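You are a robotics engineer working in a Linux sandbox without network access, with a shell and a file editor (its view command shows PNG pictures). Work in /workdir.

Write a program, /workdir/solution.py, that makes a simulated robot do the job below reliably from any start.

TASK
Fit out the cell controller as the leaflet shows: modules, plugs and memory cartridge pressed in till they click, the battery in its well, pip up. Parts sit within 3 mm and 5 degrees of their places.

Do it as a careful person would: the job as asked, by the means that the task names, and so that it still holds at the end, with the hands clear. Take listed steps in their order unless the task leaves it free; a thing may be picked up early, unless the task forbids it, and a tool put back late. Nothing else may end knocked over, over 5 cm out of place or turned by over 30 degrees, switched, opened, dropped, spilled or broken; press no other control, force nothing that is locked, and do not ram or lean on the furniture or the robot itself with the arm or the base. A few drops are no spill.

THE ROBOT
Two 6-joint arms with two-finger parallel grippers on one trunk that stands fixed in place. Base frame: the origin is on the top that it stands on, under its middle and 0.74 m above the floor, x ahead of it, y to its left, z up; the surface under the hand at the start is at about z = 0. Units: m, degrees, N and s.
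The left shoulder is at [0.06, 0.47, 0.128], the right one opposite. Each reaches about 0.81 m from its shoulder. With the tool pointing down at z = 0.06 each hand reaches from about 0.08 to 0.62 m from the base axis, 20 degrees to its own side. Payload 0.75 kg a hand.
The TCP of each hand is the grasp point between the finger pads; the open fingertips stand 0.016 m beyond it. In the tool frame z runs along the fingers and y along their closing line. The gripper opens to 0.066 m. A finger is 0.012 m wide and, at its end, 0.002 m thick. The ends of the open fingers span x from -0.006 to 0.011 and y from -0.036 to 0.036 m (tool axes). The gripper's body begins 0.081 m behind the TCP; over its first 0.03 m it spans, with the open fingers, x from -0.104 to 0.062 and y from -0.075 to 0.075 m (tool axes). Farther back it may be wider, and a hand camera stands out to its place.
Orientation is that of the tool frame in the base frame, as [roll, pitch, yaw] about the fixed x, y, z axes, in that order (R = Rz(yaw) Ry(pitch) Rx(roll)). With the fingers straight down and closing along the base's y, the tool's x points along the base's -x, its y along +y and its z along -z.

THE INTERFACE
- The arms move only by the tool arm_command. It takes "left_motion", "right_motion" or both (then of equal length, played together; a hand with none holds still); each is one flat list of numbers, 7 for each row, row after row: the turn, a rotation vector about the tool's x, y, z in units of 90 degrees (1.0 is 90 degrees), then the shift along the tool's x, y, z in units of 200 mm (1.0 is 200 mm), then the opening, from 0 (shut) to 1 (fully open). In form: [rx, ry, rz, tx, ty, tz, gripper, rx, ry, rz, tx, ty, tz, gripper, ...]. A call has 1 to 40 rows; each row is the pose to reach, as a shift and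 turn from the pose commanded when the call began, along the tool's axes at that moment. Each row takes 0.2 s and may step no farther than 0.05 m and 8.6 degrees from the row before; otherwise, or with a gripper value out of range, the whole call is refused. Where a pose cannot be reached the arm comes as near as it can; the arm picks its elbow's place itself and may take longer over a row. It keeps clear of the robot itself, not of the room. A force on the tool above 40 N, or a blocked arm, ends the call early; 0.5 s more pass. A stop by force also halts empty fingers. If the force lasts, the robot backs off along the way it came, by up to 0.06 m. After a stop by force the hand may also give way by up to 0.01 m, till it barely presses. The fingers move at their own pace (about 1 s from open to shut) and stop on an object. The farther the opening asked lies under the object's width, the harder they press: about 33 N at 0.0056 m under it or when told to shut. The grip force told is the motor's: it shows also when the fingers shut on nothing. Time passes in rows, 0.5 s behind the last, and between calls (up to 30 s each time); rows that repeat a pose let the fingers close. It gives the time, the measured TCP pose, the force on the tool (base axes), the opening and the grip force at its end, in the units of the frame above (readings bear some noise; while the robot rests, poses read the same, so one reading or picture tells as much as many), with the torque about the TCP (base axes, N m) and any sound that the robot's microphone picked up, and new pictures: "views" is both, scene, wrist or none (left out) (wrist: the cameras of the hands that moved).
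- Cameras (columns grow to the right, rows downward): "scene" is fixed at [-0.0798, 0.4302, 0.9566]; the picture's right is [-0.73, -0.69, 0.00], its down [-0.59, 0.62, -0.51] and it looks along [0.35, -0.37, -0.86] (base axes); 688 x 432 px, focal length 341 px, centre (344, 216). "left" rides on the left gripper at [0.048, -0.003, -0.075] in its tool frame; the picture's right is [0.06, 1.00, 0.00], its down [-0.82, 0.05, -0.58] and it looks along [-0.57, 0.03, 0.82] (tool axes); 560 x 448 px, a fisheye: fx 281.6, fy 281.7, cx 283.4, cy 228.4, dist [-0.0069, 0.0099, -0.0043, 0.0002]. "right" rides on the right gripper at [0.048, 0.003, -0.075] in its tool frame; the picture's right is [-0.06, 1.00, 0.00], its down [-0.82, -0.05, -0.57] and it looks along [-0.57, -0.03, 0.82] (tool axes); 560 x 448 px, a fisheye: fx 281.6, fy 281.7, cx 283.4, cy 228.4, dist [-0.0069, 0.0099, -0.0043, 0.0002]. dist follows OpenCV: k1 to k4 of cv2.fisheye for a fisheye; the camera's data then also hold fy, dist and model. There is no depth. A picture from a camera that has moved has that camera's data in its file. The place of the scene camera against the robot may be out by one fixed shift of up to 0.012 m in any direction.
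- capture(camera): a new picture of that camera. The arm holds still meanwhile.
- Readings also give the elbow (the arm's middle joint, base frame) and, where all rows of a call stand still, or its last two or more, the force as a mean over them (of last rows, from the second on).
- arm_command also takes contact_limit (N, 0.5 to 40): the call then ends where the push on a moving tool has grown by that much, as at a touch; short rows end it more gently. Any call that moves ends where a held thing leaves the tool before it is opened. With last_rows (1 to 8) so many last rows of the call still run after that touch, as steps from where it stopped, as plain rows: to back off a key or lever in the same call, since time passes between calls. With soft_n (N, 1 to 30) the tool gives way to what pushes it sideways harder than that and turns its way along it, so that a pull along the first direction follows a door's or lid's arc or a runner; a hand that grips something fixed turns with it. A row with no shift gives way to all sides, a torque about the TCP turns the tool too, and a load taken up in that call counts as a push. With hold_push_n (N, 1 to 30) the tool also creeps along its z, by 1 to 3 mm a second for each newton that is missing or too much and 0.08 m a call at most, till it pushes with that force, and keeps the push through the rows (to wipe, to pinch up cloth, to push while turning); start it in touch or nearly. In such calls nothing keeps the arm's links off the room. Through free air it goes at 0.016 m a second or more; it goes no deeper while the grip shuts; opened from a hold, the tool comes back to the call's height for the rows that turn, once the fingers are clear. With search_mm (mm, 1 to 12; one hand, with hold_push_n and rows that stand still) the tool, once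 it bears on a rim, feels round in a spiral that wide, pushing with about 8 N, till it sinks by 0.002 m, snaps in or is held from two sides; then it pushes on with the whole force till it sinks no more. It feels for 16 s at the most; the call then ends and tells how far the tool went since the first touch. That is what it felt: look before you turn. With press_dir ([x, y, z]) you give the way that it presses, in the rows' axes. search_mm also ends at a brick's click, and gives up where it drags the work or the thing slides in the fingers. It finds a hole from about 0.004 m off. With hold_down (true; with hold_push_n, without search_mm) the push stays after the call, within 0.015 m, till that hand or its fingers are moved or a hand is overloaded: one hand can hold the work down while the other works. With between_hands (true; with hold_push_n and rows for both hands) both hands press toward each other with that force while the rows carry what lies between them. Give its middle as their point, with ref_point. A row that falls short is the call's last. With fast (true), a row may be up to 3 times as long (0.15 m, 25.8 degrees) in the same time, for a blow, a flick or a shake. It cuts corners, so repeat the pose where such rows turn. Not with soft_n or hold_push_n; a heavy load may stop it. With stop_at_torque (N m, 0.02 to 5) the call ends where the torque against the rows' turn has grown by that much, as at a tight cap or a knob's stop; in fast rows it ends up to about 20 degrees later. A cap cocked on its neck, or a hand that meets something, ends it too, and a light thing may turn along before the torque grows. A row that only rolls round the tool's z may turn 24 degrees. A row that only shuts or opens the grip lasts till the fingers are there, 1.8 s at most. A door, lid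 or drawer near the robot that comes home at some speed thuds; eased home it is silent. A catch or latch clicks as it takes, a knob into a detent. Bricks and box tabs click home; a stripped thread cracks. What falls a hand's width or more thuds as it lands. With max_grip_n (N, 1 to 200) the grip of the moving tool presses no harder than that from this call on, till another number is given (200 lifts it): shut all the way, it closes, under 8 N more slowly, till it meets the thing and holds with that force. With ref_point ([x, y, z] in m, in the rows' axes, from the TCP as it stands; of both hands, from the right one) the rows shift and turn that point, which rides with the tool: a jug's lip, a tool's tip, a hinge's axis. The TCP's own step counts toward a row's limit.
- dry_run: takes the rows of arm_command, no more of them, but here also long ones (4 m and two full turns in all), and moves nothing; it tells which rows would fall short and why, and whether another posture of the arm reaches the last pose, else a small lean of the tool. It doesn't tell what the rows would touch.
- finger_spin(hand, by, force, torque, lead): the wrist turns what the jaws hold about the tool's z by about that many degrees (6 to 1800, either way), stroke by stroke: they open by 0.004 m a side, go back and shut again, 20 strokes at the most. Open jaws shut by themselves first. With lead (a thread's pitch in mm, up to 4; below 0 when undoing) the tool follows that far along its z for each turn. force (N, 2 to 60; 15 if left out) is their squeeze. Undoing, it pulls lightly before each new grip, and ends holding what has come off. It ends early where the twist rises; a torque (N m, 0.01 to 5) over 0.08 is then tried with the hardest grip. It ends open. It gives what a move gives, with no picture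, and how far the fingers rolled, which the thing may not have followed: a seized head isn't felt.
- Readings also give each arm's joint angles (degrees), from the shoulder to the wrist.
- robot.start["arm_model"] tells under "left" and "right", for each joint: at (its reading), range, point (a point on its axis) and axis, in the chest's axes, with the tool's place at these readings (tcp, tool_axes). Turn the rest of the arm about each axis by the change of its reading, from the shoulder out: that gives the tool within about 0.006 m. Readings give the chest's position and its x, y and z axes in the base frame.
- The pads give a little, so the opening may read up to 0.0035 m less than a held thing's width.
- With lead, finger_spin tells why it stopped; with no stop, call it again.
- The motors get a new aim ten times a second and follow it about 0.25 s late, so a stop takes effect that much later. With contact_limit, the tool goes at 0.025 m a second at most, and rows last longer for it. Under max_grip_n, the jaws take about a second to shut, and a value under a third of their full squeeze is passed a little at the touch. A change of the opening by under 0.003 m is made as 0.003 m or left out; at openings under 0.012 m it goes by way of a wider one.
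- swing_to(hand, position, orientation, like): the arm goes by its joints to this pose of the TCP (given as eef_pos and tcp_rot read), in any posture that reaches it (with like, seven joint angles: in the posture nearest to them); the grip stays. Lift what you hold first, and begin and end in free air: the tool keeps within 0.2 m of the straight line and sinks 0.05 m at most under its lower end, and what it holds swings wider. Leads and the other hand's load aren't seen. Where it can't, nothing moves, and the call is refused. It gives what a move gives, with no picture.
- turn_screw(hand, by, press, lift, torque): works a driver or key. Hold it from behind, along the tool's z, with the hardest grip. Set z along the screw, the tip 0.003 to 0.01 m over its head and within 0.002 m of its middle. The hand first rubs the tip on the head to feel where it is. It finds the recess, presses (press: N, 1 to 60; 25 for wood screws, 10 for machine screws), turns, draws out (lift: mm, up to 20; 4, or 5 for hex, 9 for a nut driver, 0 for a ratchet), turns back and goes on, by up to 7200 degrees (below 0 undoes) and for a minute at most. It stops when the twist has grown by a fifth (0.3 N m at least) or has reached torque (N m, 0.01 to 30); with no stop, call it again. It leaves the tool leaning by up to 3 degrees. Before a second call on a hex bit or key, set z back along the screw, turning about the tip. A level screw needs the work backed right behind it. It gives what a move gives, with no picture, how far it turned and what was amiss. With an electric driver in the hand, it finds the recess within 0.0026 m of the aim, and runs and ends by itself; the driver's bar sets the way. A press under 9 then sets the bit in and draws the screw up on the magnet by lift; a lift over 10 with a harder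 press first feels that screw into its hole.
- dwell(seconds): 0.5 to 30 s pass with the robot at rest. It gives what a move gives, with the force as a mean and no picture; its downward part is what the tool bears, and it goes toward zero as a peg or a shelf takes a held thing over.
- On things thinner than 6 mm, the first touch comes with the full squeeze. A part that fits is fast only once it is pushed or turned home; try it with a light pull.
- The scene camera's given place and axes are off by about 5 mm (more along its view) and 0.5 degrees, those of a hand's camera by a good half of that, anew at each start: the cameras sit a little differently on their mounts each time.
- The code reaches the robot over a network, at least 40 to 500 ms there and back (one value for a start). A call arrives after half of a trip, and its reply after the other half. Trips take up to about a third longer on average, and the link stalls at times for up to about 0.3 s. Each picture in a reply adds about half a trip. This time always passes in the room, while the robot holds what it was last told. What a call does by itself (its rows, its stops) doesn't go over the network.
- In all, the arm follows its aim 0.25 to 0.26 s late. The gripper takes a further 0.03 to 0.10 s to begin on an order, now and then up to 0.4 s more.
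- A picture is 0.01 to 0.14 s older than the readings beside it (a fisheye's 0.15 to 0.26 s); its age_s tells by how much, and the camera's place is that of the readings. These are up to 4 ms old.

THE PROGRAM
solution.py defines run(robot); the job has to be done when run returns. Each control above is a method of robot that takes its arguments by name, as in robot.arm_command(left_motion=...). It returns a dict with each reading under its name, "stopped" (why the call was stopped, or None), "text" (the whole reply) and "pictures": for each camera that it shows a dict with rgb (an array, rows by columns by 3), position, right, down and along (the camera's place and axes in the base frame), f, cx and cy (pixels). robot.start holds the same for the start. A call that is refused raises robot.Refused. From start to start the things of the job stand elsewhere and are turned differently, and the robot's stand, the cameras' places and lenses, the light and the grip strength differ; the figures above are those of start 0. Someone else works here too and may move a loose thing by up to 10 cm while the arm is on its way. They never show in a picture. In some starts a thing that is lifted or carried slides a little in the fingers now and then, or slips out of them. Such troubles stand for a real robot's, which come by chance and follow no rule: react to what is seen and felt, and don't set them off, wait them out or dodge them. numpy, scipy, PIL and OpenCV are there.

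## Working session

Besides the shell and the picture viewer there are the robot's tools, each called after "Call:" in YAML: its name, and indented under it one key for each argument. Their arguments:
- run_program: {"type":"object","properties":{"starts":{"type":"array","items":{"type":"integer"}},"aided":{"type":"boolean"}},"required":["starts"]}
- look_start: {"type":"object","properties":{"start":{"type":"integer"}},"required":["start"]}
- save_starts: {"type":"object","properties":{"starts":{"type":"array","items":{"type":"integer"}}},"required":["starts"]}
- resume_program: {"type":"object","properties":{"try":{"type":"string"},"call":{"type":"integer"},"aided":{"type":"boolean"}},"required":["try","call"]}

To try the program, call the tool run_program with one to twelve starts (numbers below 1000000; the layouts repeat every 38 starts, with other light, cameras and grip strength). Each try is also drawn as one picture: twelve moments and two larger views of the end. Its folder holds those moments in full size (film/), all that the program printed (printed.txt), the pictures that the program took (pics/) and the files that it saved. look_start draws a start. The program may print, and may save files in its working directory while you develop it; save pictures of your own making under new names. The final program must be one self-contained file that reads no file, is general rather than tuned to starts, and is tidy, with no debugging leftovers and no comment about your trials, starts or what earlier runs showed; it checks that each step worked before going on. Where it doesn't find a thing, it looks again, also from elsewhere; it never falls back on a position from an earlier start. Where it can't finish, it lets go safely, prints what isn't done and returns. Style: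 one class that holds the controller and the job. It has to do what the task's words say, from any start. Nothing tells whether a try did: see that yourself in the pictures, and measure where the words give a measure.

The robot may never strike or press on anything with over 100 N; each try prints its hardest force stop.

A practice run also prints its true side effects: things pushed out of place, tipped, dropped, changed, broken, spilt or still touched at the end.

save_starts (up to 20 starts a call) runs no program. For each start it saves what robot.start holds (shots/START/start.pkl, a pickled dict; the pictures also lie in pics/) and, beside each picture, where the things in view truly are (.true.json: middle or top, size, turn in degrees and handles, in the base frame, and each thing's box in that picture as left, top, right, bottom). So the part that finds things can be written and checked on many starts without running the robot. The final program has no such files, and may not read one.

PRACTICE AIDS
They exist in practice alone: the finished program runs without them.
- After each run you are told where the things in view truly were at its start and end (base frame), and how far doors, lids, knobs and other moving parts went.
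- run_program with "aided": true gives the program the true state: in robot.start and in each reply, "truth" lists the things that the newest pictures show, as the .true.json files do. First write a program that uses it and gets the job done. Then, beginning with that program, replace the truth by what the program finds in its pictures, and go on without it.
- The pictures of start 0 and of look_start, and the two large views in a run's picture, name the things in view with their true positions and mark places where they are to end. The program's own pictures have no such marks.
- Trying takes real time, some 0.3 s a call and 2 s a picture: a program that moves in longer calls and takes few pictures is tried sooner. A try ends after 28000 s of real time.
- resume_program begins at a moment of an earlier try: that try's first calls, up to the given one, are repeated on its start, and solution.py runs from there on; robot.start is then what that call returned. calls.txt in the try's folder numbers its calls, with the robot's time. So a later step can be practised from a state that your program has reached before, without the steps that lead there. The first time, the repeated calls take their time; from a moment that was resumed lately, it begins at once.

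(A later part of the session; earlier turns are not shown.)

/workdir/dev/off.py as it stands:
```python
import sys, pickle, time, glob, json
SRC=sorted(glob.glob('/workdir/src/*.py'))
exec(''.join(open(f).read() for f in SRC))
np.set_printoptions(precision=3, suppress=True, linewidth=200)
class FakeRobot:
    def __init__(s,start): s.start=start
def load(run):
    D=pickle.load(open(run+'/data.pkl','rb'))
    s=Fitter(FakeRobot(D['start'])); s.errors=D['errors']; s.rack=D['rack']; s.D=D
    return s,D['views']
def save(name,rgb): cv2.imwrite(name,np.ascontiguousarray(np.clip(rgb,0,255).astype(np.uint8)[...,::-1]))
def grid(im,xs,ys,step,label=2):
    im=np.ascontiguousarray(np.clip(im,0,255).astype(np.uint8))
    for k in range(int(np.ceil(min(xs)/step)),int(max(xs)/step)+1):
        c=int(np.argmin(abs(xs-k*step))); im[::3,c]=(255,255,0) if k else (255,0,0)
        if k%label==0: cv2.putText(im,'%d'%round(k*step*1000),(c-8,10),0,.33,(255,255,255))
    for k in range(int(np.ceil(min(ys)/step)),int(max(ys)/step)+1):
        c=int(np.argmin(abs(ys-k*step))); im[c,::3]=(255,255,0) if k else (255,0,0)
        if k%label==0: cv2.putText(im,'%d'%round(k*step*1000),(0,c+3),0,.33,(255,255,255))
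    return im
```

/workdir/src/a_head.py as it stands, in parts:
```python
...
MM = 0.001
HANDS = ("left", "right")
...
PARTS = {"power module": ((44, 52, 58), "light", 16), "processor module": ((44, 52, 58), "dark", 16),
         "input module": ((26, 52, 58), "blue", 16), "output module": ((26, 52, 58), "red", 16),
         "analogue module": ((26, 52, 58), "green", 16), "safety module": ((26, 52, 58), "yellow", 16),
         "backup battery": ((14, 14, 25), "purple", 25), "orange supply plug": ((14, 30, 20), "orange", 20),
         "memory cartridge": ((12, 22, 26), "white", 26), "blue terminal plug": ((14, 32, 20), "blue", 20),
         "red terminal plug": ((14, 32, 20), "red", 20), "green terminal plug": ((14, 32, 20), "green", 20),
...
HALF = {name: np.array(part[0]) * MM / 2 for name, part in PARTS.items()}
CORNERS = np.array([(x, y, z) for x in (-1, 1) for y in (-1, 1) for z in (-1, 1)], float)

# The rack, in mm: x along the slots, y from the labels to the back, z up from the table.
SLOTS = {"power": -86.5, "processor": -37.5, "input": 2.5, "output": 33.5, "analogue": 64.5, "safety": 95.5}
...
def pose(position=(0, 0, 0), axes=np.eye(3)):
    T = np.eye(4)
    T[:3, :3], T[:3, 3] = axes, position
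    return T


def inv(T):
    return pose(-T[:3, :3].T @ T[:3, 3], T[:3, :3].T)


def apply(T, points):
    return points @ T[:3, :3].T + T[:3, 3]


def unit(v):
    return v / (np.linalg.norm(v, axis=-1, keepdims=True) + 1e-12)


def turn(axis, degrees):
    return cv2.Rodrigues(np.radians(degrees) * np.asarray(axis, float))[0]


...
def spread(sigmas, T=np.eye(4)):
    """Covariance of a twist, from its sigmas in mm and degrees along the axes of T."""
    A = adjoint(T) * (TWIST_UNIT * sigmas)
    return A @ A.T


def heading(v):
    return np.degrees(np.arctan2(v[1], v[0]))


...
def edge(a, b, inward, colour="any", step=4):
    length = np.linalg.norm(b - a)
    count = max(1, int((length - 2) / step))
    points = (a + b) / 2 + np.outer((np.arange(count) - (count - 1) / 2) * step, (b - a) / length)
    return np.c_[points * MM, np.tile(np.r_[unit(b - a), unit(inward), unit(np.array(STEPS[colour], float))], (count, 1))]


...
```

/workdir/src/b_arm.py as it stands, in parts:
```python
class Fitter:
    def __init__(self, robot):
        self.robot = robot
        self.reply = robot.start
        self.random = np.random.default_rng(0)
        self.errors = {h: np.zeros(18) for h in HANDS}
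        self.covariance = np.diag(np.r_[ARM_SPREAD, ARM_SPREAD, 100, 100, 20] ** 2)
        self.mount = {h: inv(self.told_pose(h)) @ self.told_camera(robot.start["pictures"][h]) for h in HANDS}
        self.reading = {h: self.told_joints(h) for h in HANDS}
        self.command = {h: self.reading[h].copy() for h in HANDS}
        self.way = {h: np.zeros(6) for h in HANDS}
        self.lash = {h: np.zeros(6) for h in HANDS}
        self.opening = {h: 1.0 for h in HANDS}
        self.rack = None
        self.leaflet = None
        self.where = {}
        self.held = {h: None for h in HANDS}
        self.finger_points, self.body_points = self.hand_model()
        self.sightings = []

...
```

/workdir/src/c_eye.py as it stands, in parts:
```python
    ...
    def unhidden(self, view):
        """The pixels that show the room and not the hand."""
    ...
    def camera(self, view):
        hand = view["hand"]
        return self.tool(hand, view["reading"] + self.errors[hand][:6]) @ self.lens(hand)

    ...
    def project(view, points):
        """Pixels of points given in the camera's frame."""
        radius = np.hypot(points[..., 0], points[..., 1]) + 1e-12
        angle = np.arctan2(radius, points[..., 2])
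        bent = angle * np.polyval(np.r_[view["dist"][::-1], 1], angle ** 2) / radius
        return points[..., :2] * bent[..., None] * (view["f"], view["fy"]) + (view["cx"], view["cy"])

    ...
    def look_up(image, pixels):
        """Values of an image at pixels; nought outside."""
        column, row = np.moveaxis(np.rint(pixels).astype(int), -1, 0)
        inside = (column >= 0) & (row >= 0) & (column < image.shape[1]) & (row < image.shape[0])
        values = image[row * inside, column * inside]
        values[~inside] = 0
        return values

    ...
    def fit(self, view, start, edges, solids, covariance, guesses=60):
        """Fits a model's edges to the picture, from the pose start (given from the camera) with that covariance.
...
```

View /workdir/tmp/m.png

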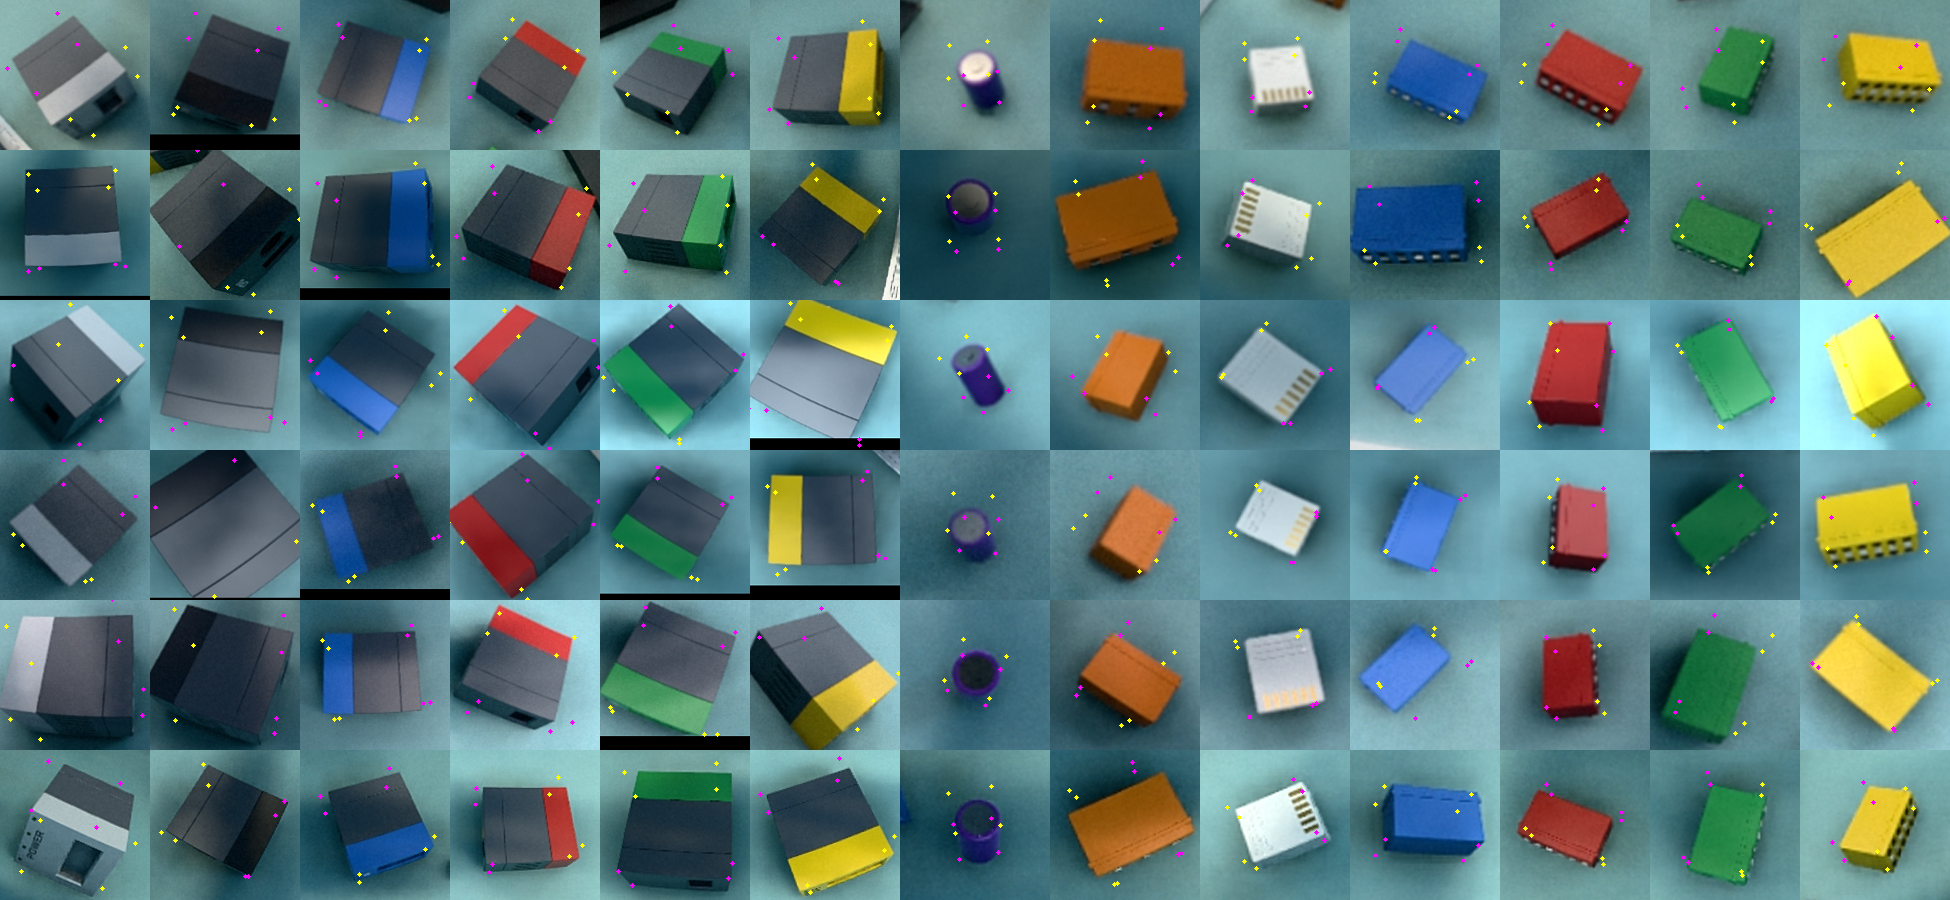

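```bash
cd /workdir; cat > dev/col1.py <<'E'
exec(open('dev/off.py').read())
rng=np.random.default_rng(0)
COL={'light':(200,200,200),'dark':(90,90,90),'blue':(60,110,255),'red':(255,40,40),'green':(40,220,40),'yellow':(255,255,0),'purple':(190,60,255),'orange':(255,150,0),'white':(255,200,255),'table':(0,190,190)}
W=np.zeros((900,1800,3),np.uint8); W2=W.copy()
for k in (0,2,3,8,11,17,22):
    s,V=load(f'runs/009_start{k}'); refs={'left':[],'right':[]}
    for v in V:
        m=s.unhidden(v); sm=cv2.GaussianBlur(v['rgb'].astype(np.float32),(0,0),1); L=np.log(sm+6); C=inv(s.camera(v))
        P=np.c_[rng.uniform(0,.45,600),rng.uniform(-.5,.5,600),np.zeros(600)]
        u=s.project(v,apply(C,P)); ok=s.look_up(m,u); t=s.look_up(L,u[ok])
        t=t[(t[:,1]-t[:,0]>.1)&(abs(t[:,2]-t[:,1])<.25)]
        if len(t)<30: continue
        ref=np.median(t,0); refs[v['hand']].append(ref)
        def plot(l,c):
            for x in l:
                d=x-ref; a,b=d[0]-d[1],d[2]-d[1]
                cv2.circle(W,(int(300+a*200),int(330-b*200)),1,c,-1)
                cv2.circle(W,(int(1250+a*450),int(230-b*450)),1,c,-1) if abs(b)<.5 and -.7<a<1.1 else 0
                cv2.circle(W,(int(1250+a*450),int(600-d[1]*130)),1,c,-1) if abs(b)<.5 and -.7<a<1.1 else 0
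        plot(t[:25],COL['table'])
        for n,T in v['where'].items():
            c=T[:3,3]; r=(0.014 if 'module' in n else .005); z=2*c[2] if 'battery' not in n else .008
            u=s.project(v,apply(C,c*(1,1,0)+np.c_[rng.uniform(-r,r,(8,2)),np.full(8,z)]))
            if s.look_up(m,u).all() and np.linalg.norm(apply(C,c))<.4 and n in [t['name'] for t in v['truth']]: plot(s.look_up(L,u),COL[PARTS[n][1]] if 'module' not in n else (150,150,150))
    for h in refs:
        r=np.array(refs[h]); d=np.c_[r[:,0]-r[:,1],r[:,2]-r[:,1],r[:,1]]; print(k,h,d.mean(0),d.std(0))
for a in np.arange(-1,3.1,.5): cv2.putText(W,'%.1f'%a,(int(300+a*200),330),0,.4,(255,255,255)); cv2.putText(W,'%.1f'%(a-1.5),(300,int(330-(a-1.5)*200)),0,.4,(255,255,255))
for a in np.arange(-.6,1.1,.2): cv2.putText(W,'%.1f'%a,(int(1250+a*450),470),0,.4,(255,255,255)); cv2.putText(W,'%.1f'%(a),(1000,int(230-a*450)),0,.4,(255,255,255))
for a in np.arange(-2,1.1,.5): cv2.putText(W,'%.1f'%a,(1000,int(600-a*130)),0,.4,(255,255,255))
save('tmp/m.png',W)
E
python3 dev/col1.py
```

```text
0 left [-0.259 -0.006  5.158] [0.016 0.011 0.076]
0 right [-0.309  0.007  4.96 ] [0.015 0.011 0.092]
2 left [-0.303 -0.013  5.241] [0.015 0.009 0.072]
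2 right [-0.313 -0.024  5.081] [0.027 0.01  0.097]
3 left [-0.325 -0.004  5.067] [0.023 0.012 0.072]
3 right [-0.328 -0.015  5.068] [0.029 0.013 0.087]
8 left [-0.355  0.057  5.171] [0.028 0.009 0.109]
8 right [-0.374  0.079  5.322] [0.012 0.006 0.087]
11 left [-0.342  0.066  5.096] [0.015 0.009 0.102]
11 right [-0.366  0.076  5.139] [0.029 0.007 0.094]
17 left [-0.253  0.046  5.217] [0.015 0.008 0.082]
17 right [-0.291  0.045  5.254] [0.014 0.006 0.085]
22 left [-0.355 -0.001  5.094] [0.036 0.014 0.122]
22 right [-0.327 -0.002  5.227] [0.021 0.017 0.108]
```

View /workdir/tmp/m.png

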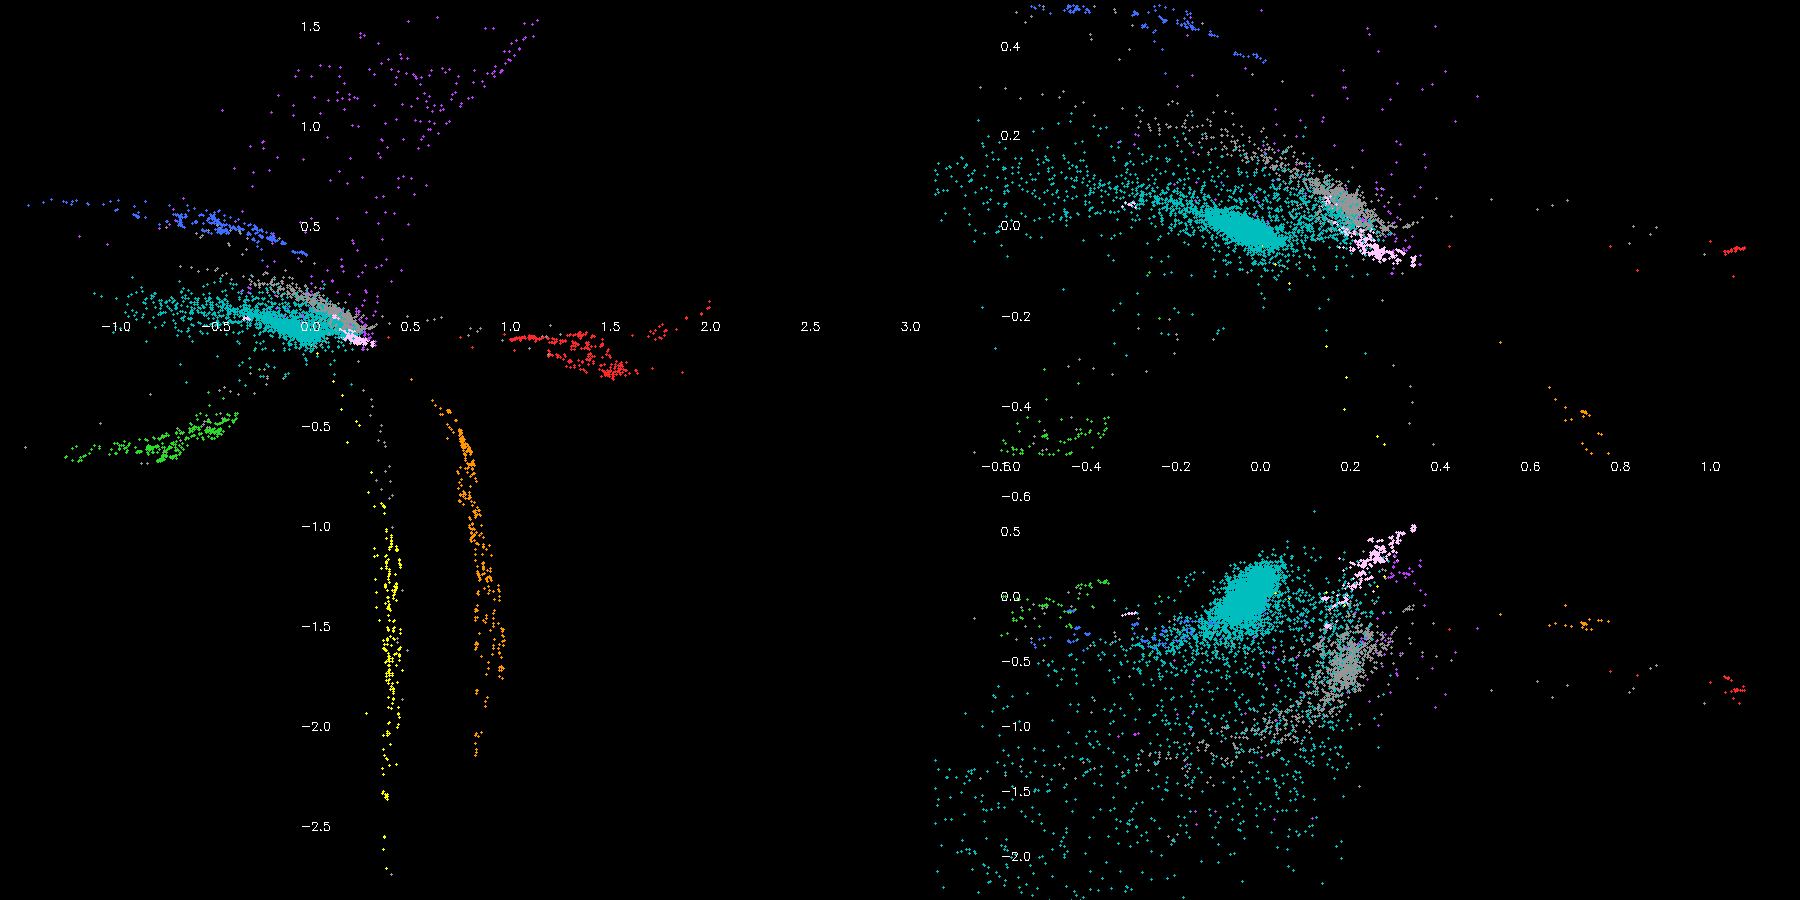

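```bash
cd /workdir; python3 - <<'E'
a=open('src/a_head.py').read()
a=a.replace('''# The rack, in mm:''','''# How a part may rest: the turn from upright.
RESTS = {"upright": np.eye(3), "side": np.array([[0, 0, -1.0], [0, 1, 0], [1, 0, 0]]),
         "edge": np.array([[1.0, 0, 0], [0, 0, -1], [0, 1, 0]]), "head": np.diag([1.0, -1, -1])}

# Colours are told apart by linear scores of log(r/g), log(b/g) and log(g), each taken against the table's own.
COLOURS = {"table": (0, 0, 0, 0), "grey": (22, 8, -8, -3), "blue": (4, 45, -2, -11), "red": (34, 4, -8, -10),
           "green": (0, -30, -2, -7), "yellow": (20, -34, -8, -8), "orange": (36, -30, -8, -15), "purple": (24, 58, -8, -19)}

# The rack, in mm:''')
open('src/a_head.py','w').write(a)
E
cat > src/d_parts.py <<'E'
    # ---------------------------------------------------------------- finding the parts

    def colours(self, view):
        """For each colour, how likely each pixel has it."""
        if "colours" not in view:
            r, g, b = np.moveaxis(np.log(view["smooth"] + 6), -1, 0)
            features = np.stack([r - g, b - g, g], -1)
            table = view["open"] & (abs(r - g + 0.33) < 0.16) & (abs(b - g - 0.03) < 0.11) & (g > 4.5)
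            if table.sum() > 15000:
                self.table_colour[view["hand"]] = np.median(features[table][::7], 0)
            weights = np.float32(list(COLOURS.values()))
            view["tint"] = features - np.float32(self.table_colour[view["hand"]])
            scores = np.tensordot(weights[:, :3], view["tint"], (1, 2)) + weights[:, 3, None, None]
            odds = np.exp(scores - scores.max(0))
            view["colours"] = dict(zip(COLOURS, odds * view["open"] / odds.sum(0)))
        return view["colours"]

    @staticmethod
    def layers(name):
        """A part as a stack of convex layers, each with its colour (None: any)."""
        (x, y, z), (_, colour, cap) = HALF[name], PARTS[name]
        colour, split = colour if colour in COLOURS else "grey", z - cap * MM
        if "battery" in name:
            ring = np.array([turn(Z, a)[:, 0] for a in range(0, 360, 30)])
            stack = [(None, 0.8 * x * ring, -z, -z), (colour, x * ring, -z, z), (None, 0.8 * x * ring, z, z)]
        else:
            ring = CORNERS[::2] * (x, y, 0)
            stack = [("grey", ring, -z, split), (colour, ring, split, z)][split < -z + MM:]
        return [(tone, np.vstack([ring + low * Z, ring + high * Z])) for tone, ring, low, high in stack]

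    @staticmethod
    def resting(name, place, rest, yaw):
        return pose((*place[:2], abs(RESTS[rest][2]) @ HALF[name]), turn(Z, yaw) @ RESTS[rest])

    def on_level(self, view, pixel, height):
        """The point at that height which the pixel shows."""
        bent = (pixel - (view["cx"], view["cy"])) / (view["f"], view["fy"])
        angle = np.linalg.norm(bent) + 1e-9
        camera = self.camera(view)
        ray = camera[:3, :3] @ np.r_[np.sin(angle) * bent / angle, np.cos(angle)]
        return camera[:3, 3] + ray * (height - camera[2, 3]) / min(ray[2], -0.05)

    def match(self, view, name, poses, reach):
        """Slides the part's coloured shape in each pose over the picture; gives the scores and the shifted poses."""
        camera, maps, layers = self.camera(view), self.colours(view), self.layers(name)
        back = inv(camera)
        size = np.linalg.norm(HALF[name])
        scale = min(1.0, 15 * np.linalg.norm(poses[0][:3, 3] - camera[:3, 3]) / (size * view["f"]))
        half, slack = 21, int(np.ceil(reach / size * 15)) + 1
        centre = self.project(view, apply(back, poses[0][:3, 3]))
        crop = np.c_[scale * np.eye(2), half + slack - scale * centre]
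        tones = {tone for tone, _ in layers if tone}
        patch = {key: cv2.warpAffine(np.float32(image), crop, (2 * (half + slack) + 1,) * 2)
                 for key, image in [(tone, maps[tone]) for tone in tones | {"table"}] + [("open", view["open"])]}
        patch["other"] = 0.5 * patch["table"] + 0.5 * (patch["open"] - sum(patch[tone] for tone in tones))
        results = []
        for T in poses:
            middle = self.project(view, apply(back, T[:3, 3]))
            drawn = np.zeros((2 * half + 1,) * 2, np.uint8)
            height = apply(inv(T), camera[:3, 3])[2]
            for index in np.argsort([-abs(height - corners[:, 2].mean()) for _, corners in layers]):
                pixels = (self.project(view, apply(back @ T, layers[index][1])) - middle) * scale + half
                cv2.fillConvexPoly(drawn, cv2.convexHull(np.int32((pixels + 0.07 * (half - pixels) / 2) * 16)), int(index) + 1, shift=4)
            areas = [(tone, np.isin(drawn, [i + 1 for i, layer in enumerate(layers) if layer[0] == tone])) for tone in tones]
            areas.append(("other", (cv2.dilate(drawn, np.ones((7, 7))) > 0) & (drawn == 0)))
            score = 1
            for tone, area in areas:
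                kernel = np.float32(area) / (area.sum() + 1e-6)
                met, shown = (cv2.matchTemplate(patch[key], kernel, cv2.TM_CCORR) for key in (tone, "open"))
                score = score * (met + 0.02) / (0.75 * shown + 0.27)
            _, top, _, spot = cv2.minMaxLoc(score)
            place = self.on_level(view, centre + (np.array(spot) - slack) / scale, T[2, 3])
            results.append((top, pose(place, T[:3, :3])))
        return results

    @staticmethod
    def part_edges(name, eye):
        """The edges of a part that an eye at that place (in the part's frame) sees."""
        (x, y, z), (_, colour, cap) = HALF[name] / MM, PARTS[name]
        if "battery" in name:
            ring = [x * turn(Z, heading(eye) + a)[:, 0] for a in range(0, 360, 20)]
        else:
            ring = [np.array(corner) for corner in ((x, y, 0), (-x, y, 0), (-x, -y, 0), (x, -y, 0))]
        sides = [(a, b, unit(np.cross(b - a, Z))) for a, b in zip(ring, ring[1:] + ring[:1])]
        facing = [normal @ (eye / MM - a) > 0 for a, _, normal in sides]
        step, edges = 4 if z > 20 else 2, []
        for (a, b, normal), front, before in zip(sides, facing, facing[-1:] + facing):
            if front != before or (front and len(ring) == 4):
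                edges.append(edge(a - z * Z, a + z * Z, normal, step=step))
            for end in (-z, z):
                if front or (eye[2] / MM - end) * end > 0:
                    edges.append(edge(a + end * Z, b + end * Z, normal, step=step))
            if front and cap < 2 * z:
                edges.append(edge(a + (z - cap) * Z, b + (z - cap) * Z, Z, colour, step))
        return np.vstack(edges)

    def fit_lying(self, view, name, T, sigma):
        """Refines the pose of a part that rests on the table; gives the pose and the share of its edges that were met."""
        camera = self.camera(view)
        level = pose(axes=T[:3, :3].T)
        others = [(inv(T) @ place, np.array([(-HALF[other], HALF[other])])) for other, place in self.where.items()
                  if other != name and np.linalg.norm(place[:3, 3] - T[:3, 3]) < 0.12]
        seen, _, score = self.fit(view, inv(camera) @ T, lambda eye: self.part_edges(name, eye), others,
                                  spread([sigma, sigma, 1, 0.3, 0.3, 0.01 if "battery" in name and abs(T[2, 2]) > 0.5 else 2.5 * sigma], level), 30)
        return camera @ seen, score

E
python3 - <<'E'
b=open('/workdir/src/b_arm.py').read()
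b=b.replace('''        self.rack = None
''','''        self.table_colour = {h: np.array([-0.32, 0.02, 5.15]) for h in HANDS}
        self.rack = None
''')
open('/workdir/src/b_arm.py','w').write(b)
E
cat >> dev/off.py <<'E'
def ready(s,v):
    v=dict(v); v['smooth']=cv2.GaussianBlur(v['rgb'].astype(np.float32),(0,0),0.7); v['open']=s.unhidden(v); return v
_load=load
def load(run):
    s,V=_load(run)
    if 'cov' in s.D: s.covariance=s.D['cov']
    return s,V
PAL={'table':(0,110,110),'grey':(170,170,170),'blue':(40,90,255),'red':(255,30,30),'green':(40,220,40),'yellow':(255,255,0),'purple':(190,60,255),'orange':(255,150,0)}
def classim(s,v):
    m=s.colours(v); return sum(m[k][...,None]*np.array(PAL[k]) for k in m)
def crop(s,v,n,T,size=150,rgb=None,edges=None):
    M=inv(s.camera(v))@T; c=s.project(v,M[:3,3]); r=1.15*np.linalg.norm(HALF[n])*v['f']/np.linalg.norm(M[:3,3])+3
    S=size/(2*r); A=np.array([[S,0,size/2-S*c[0]],[0,S,size/2-S*c[1]]])
    im=cv2.warpAffine(v['rgb'] if rgb is None else rgb,A,(size,size),flags=cv2.INTER_CUBIC)
    E=s.part_edges(n,inv(M)[:3,3]) if edges is None else edges
    for u,e in zip(s.project(v,apply(M,E[:,:3]))*S+A[:,2],E):
        cv2.circle(im,np.int32(u*16),10,(255,255,255) if e[2]>0 else (255,0,255),-1,cv2.LINE_AA,4)
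    return np.ascontiguousarray(im[::-1,::-1])
def sheet(ims,cols,name='tmp/m.png'):
    ims=list(ims)+[ims[0]*0]*(-len(ims)%cols); save(name,np.vstack([np.hstack(ims[i:i+cols]) for i in range(0,len(ims),cols)]))
E
python3 - <<'E'
exec(open('dev/off.py').read())
ims=[]
for k,i in ((0,16),(3,17),(8,15),(11,18),(17,16),(22,22)):
    s,V=load(f'runs/009_start{k}'); v=ready(s,V[i]); t=time.time(); c=classim(s,v); print(time.time()-t)
    ims+=[v['rgb'][:330],c[:330]]
sheet([cv2.resize(np.float32(i),None,fx=.85,fy=.85) for i in ims],4)
E
```

```text
0.0743398666381836
0.06612277030944824
0.05650186538696289
0.05055689811706543
0.053104400634765625
0.06183815002441406
```

View /workdir/tmp/m.png

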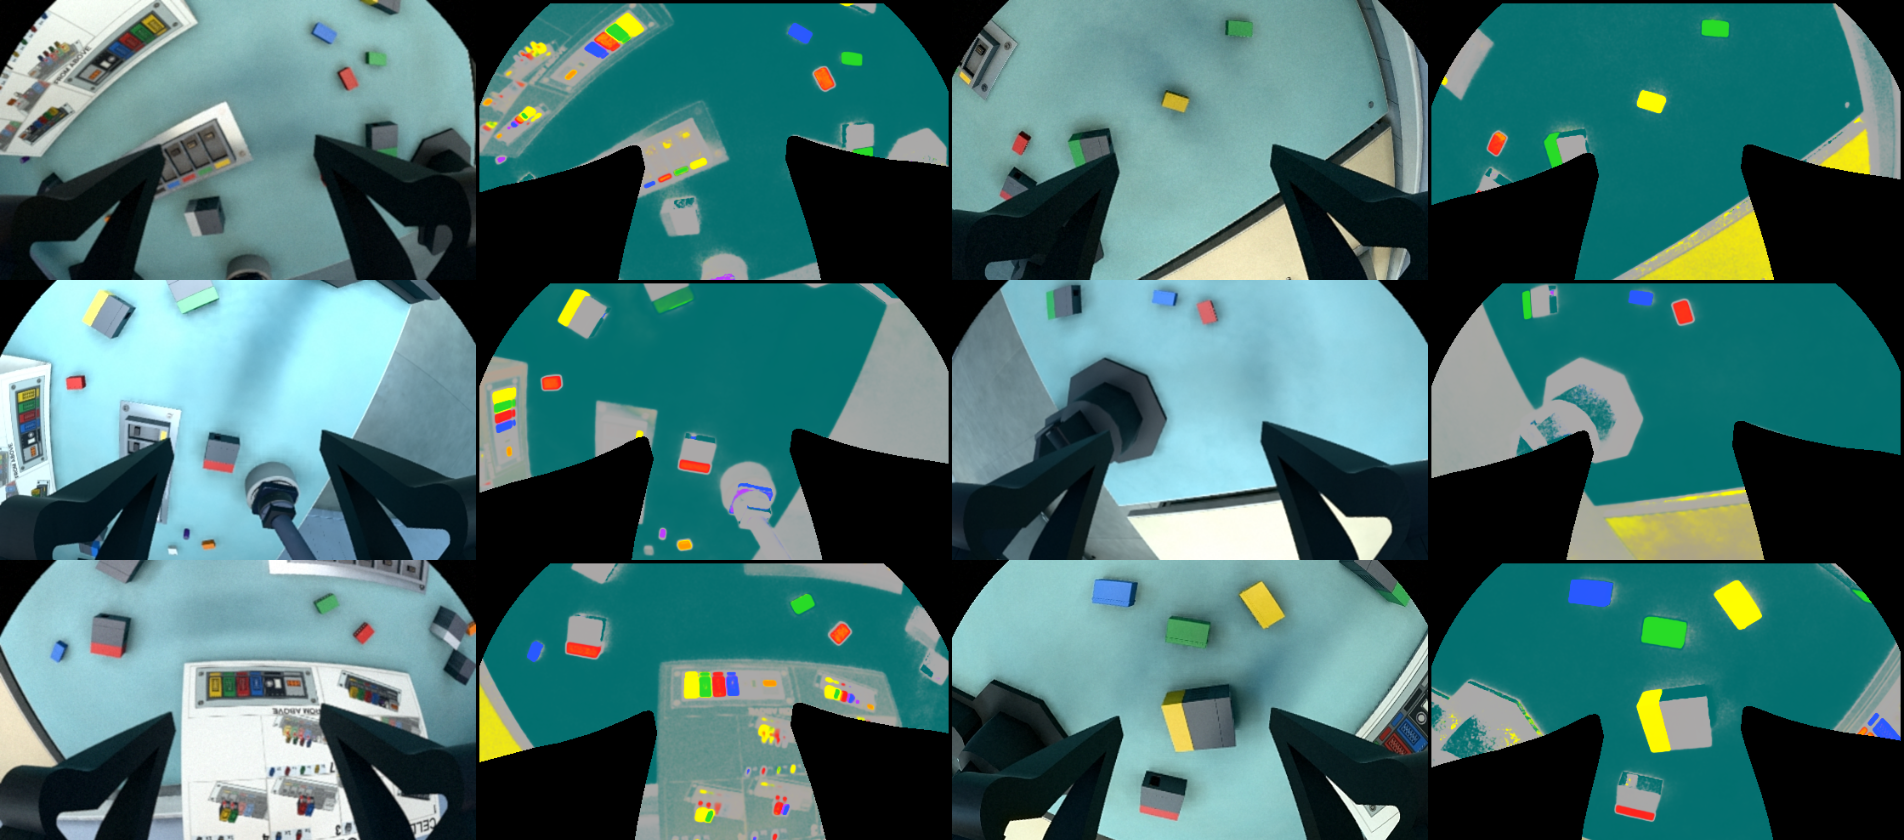

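```bash
cd /workdir && ls && wc -l src/*.py dev/*.py && cat src/a_head.py
```

```text
dev
pics
runs
shots
solution.py
src
start0
tmp
  161 src/a_head.py
  214 src/b_arm.py
  203 src/c_eye.py
  106 src/d_parts.py
   71 dev/base0.py
   30 dev/cal1.py
   44 dev/cal2.py
   41 dev/cal3.py
   11 dev/cal4.py
   30 dev/col1.py
   16 dev/devbase.py
   18 dev/e1.py
   34 dev/e2.py
   28 dev/e3.py
   40 dev/e4.py
   63 dev/e5.py
   32 dev/e5run.py
   58 dev/e6.py
   21 dev/e6run.py
   38 dev/fit0.py
   89 dev/fit1.py
   16 dev/fr1.py
   12 dev/fr2.py
   17 dev/mont.py
   40 dev/off.py
   94 dev/rackba.py
   48 dev/rackba2.py
   31 dev/vis0.py
 1606 total
"""Fits out the cell controller: modules, battery, cartridge and plugs, in the leaflet's order."""
import cv2
import numpy as np
from scipy.spatial.transform import Rotation

MM = 0.001
HANDS = ("left", "right")
X, Y, Z = np.eye(3)

# The arms. Joint angles are in degrees, with the right arm's signs.
SHOULDER = {"left": np.array([0.06, 0.47, 0.128]), "right": np.array([0.06, -0.47, 0.128])}
JOINT_AXES = (2, 1, 1, 0, 1, 0)
LINKS = np.array([(0, 0, 0), (0.05955, 0, 0.3), (0.3, 0, 0), (0, 0, 0), (0, 0, 0), (0.1997, 0, 0)])
FLANGE = np.array([[0, 0, 1.0], [0, 1, 0], [-1, 0, 0]])
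DOWN = np.diag([-1.0, 1.0, -1.0])
JOINT_MIN = np.array([-165, -80, 15, -115, 14, -168])
JOINT_MAX = np.array([165, 65, 170, 115, 121, 168])
SOFTNESS = np.array([0.2, 0.153, 0.127, 0.6, 0.3, 0.5])  # degrees per N m
FRICTION = np.array([0.11, 0.12, 0.38, 0.16, 0.2, 0.15])  # degrees of lag, unloaded
BACKLASH = np.array([0.02, 0.04, 0.1, 0.1, 0.09, 0.05])
# Spread of what is calibrated for each arm: joint offsets, camera mount, seat of the arm.
ARM_SPREAD = np.array([1.2, 0.7, 0.7, 3, 2, 4] + [2, 2.5, 4, 0.25, 0.25, 0.2] + [1, 1.5, 1, 0.3, 0.3, 0.01])
TWIST_UNIT = np.array([MM] * 3 + [np.pi / 180] * 3)

# The hand, in mm along the tool's axes. A finger's sections: z, x from, x to, y from, y to (beyond its pad).
FINGER = np.array([(16.5, -3, 6.5, 0, 2.5), (0, -8.5, 9, 0.5, 10), (-20, -15, 15, 2, 19), (-35, -21, 22, 3, 26),
                   (-52, -28, 29, 4, 33), (-80, -35, 28, 5, 33)], float)
# The rest: outline in x and z, half its width in y, and how densely it is sampled.
HAND_BODY = (([(-36, -80), (26, -80), (26, -112), (-36, -112)], 75, 14),
             ([(-36, -105), (-55, -100), (-86, -82), (-113, -122), (-80, -142), (-36, -128)], 23, 12),
             ([(26, -84), (40, -78), (52, -73), (62, -88), (46, -96), (26, -91)], 9, 10),
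             ([(-40, -112), (32, -112), (32, -235), (-40, -235)], 38, 26))

# The parts: size in mm when upright, with the longer side along y; colour; height of the coloured cap.
PARTS = {"power module": ((44, 52, 58), "light", 16), "processor module": ((44, 52, 58), "dark", 16),
         "input module": ((26, 52, 58), "blue", 16), "output module": ((26, 52, 58), "red", 16),
         "analogue module": ((26, 52, 58), "green", 16), "safety module": ((26, 52, 58), "yellow", 16),
         "backup battery": ((14, 14, 25), "purple", 25), "orange supply plug": ((14, 30, 20), "orange", 20),
         "memory cartridge": ((12, 22, 26), "white", 26), "blue terminal plug": ((14, 32, 20), "blue", 20),
         "red terminal plug": ((14, 32, 20), "red", 20), "green terminal plug": ((14, 32, 20), "green", 20),
         "yellow terminal plug": ((14, 32, 20), "yellow", 20)}
HALF = {name: np.array(part[0]) * MM / 2 for name, part in PARTS.items()}
CORNERS = np.array([(x, y, z) for x in (-1, 1) for y in (-1, 1) for z in (-1, 1)], float)

# How a part may rest: the turn from upright.
RESTS = {"upright": np.eye(3), "side": np.array([[0, 0, -1.0], [0, 1, 0], [1, 0, 0]]),
         "edge": np.array([[1.0, 0, 0], [0, 0, -1], [0, 1, 0]]), "head": np.diag([1.0, -1, -1])}

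# Colours are told apart by linear scores of log(r/g), log(b/g) and log(g), each taken against the table's own.
COLOURS = {"table": (0, 0, 0, 0), "grey": (22, 8, -8, -3), "blue": (4, 45, -2, -11), "red": (34, 4, -8, -10),
           "green": (0, -30, -2, -7), "yellow": (20, -34, -8, -8), "orange": (36, -30, -8, -15), "purple": (24, 58, -8, -19)}

# The rack, in mm: x along the slots, y from the labels to the back, z up from the table.
SLOTS = {"power": -86.5, "processor": -37.5, "input": 2.5, "output": 33.5, "analogue": 64.5, "safety": 95.5}
SLOT_WIDTHS = (44, 44, 26, 26, 26, 26)
LABELS = ("light", "dark", "blue", "red", "green", "yellow")
RACK_TOP, RACK_FLOOR = 22.3, 12.2
# The step in red, green and blue on passing into an area of that colour.
STEPS = {"blue": (-1, 0, 1), "red": (1, -0.5, -0.5), "green": (-0.6, 1, -0.4), "yellow": (0.6, 0.4, -1),
         "light": (1, 1, 1), "dark": (-1, -1, -1), "metal": (1, -0.5, -0.5), "any": (0, 0, 0)}


def pose(position=(0, 0, 0), axes=np.eye(3)):
    T = np.eye(4)
    T[:3, :3], T[:3, 3] = axes, position
    return T


def inv(T):
    return pose(-T[:3, :3].T @ T[:3, 3], T[:3, :3].T)


def apply(T, points):
    return points @ T[:3, :3].T + T[:3, 3]


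def unit(v):
    return v / (np.linalg.norm(v, axis=-1, keepdims=True) + 1e-12)


def turn(axis, degrees):
    return cv2.Rodrigues(np.radians(degrees) * np.asarray(axis, float))[0]


def from_twist(twist):
    return pose(twist[:3], cv2.Rodrigues(np.asarray(twist[3:], float))[0])


def to_twist(T):
    return np.r_[T[:3, 3], Rotation.from_matrix(T[:3, :3]).as_rotvec()]


def adjoint(T):
    A = np.zeros((6, 6))
    A[:3, :3] = A[3:, 3:] = T[:3, :3]
    A[:3, 3:] = np.cross(T[:3, 3], T[:3, :3].T).T
    return A


def spread(sigmas, T=np.eye(4)):
    """Covariance of a twist, from its sigmas in mm and degrees along the axes of T."""
    A = adjoint(T) * (TWIST_UNIT * sigmas)
    return A @ A.T


def heading(v):
    return np.degrees(np.arctan2(v[1], v[0]))


def chain(q):
    """Joint points, joint axes and tool pose, from the shoulder."""
    point, R, points, axes = np.zeros(3), np.eye(3), [], []
    for axis, angle, link in zip(JOINT_AXES, q - (0, 0, 90, 0, 0, 0), LINKS):
        points.append(point)
        axes.append(R[:, axis])
        R = R @ turn((X, Y, Z)[axis], angle)
        point = point + R @ link
    return np.array(points), np.array(axes), pose(point, R @ FLANGE)


def solve_joints(T):
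    """Joint angles for a tool pose given from the shoulder; the arm stretches where that is too far."""
    wrist = T[:3, 3] - LINKS[5, 0] * T[:3, 2]
    out, far = np.hypot(*wrist[:2]), np.linalg.norm(wrist)
    upper, fore = np.linalg.norm(LINKS[1]), LINKS[2, 0]
    lean = np.arctan2(out, wrist[2]) - np.arccos(min(1, (upper ** 2 + far ** 2 - fore ** 2) / (2 * upper * far)))
    shoulder = np.degrees(lean - np.arctan2(LINKS[1, 0], LINKS[1, 2]))
    forearm = np.degrees(np.arctan2(out - upper * np.sin(lean), wrist[2] - upper * np.cos(lean)))
    M = (turn(Z, heading(wrist)) @ turn(Y, forearm - 90)).T @ T[:3, :3] @ FLANGE.T
    wrist_angles = np.arctan2(M[1, 0], -M[2, 0]), np.arccos(np.clip(M[0, 0], -1, 1)), np.arctan2(M[0, 1], M[0, 2])
    return np.r_[heading(wrist), shoulder, forearm - shoulder, np.degrees(wrist_angles)]


def outline(x0, x1, y0, y1, z, colour="any", step=4):
    """Edge samples round a rectangle given in mm: point, direction, way inward and colour step."""
    corners = np.array([(x0, y0, z), (x1, y0, z), (x1, y1, z), (x0, y1, z)], float)
    return np.vstack([edge(a, b, np.cross(Z, b - a), colour, step) for a, b in zip(corners, np.roll(corners, -1, 0))])


def edge(a, b, inward, colour="any", step=4):
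    length = np.linalg.norm(b - a)
    count = max(1, int((length - 2) / step))
    points = (a + b) / 2 + np.outer((np.arange(count) - (count - 1) / 2) * step, (b - a) / length)
    return np.c_[points * MM, np.tile(np.r_[unit(b - a), unit(inward), unit(np.array(STEPS[colour], float))], (count, 1))]


def box(x0, x1, y0, y1, z0, z1):
    return np.array([(x0, y0, z0), (x1, y1, z1)]) * MM


def resampled(points, step):
    """Points along a polyline, no farther apart than step."""
    points = np.asarray(points, float)
    runs = [np.linspace(a, b, int(np.ceil(np.linalg.norm(b - a) / step)), endpoint=False) for a, b in zip(points, points[1:])]
    return np.vstack(runs + [points[-1:]])


class Trouble(Exception):
    """A step has not worked."""
```

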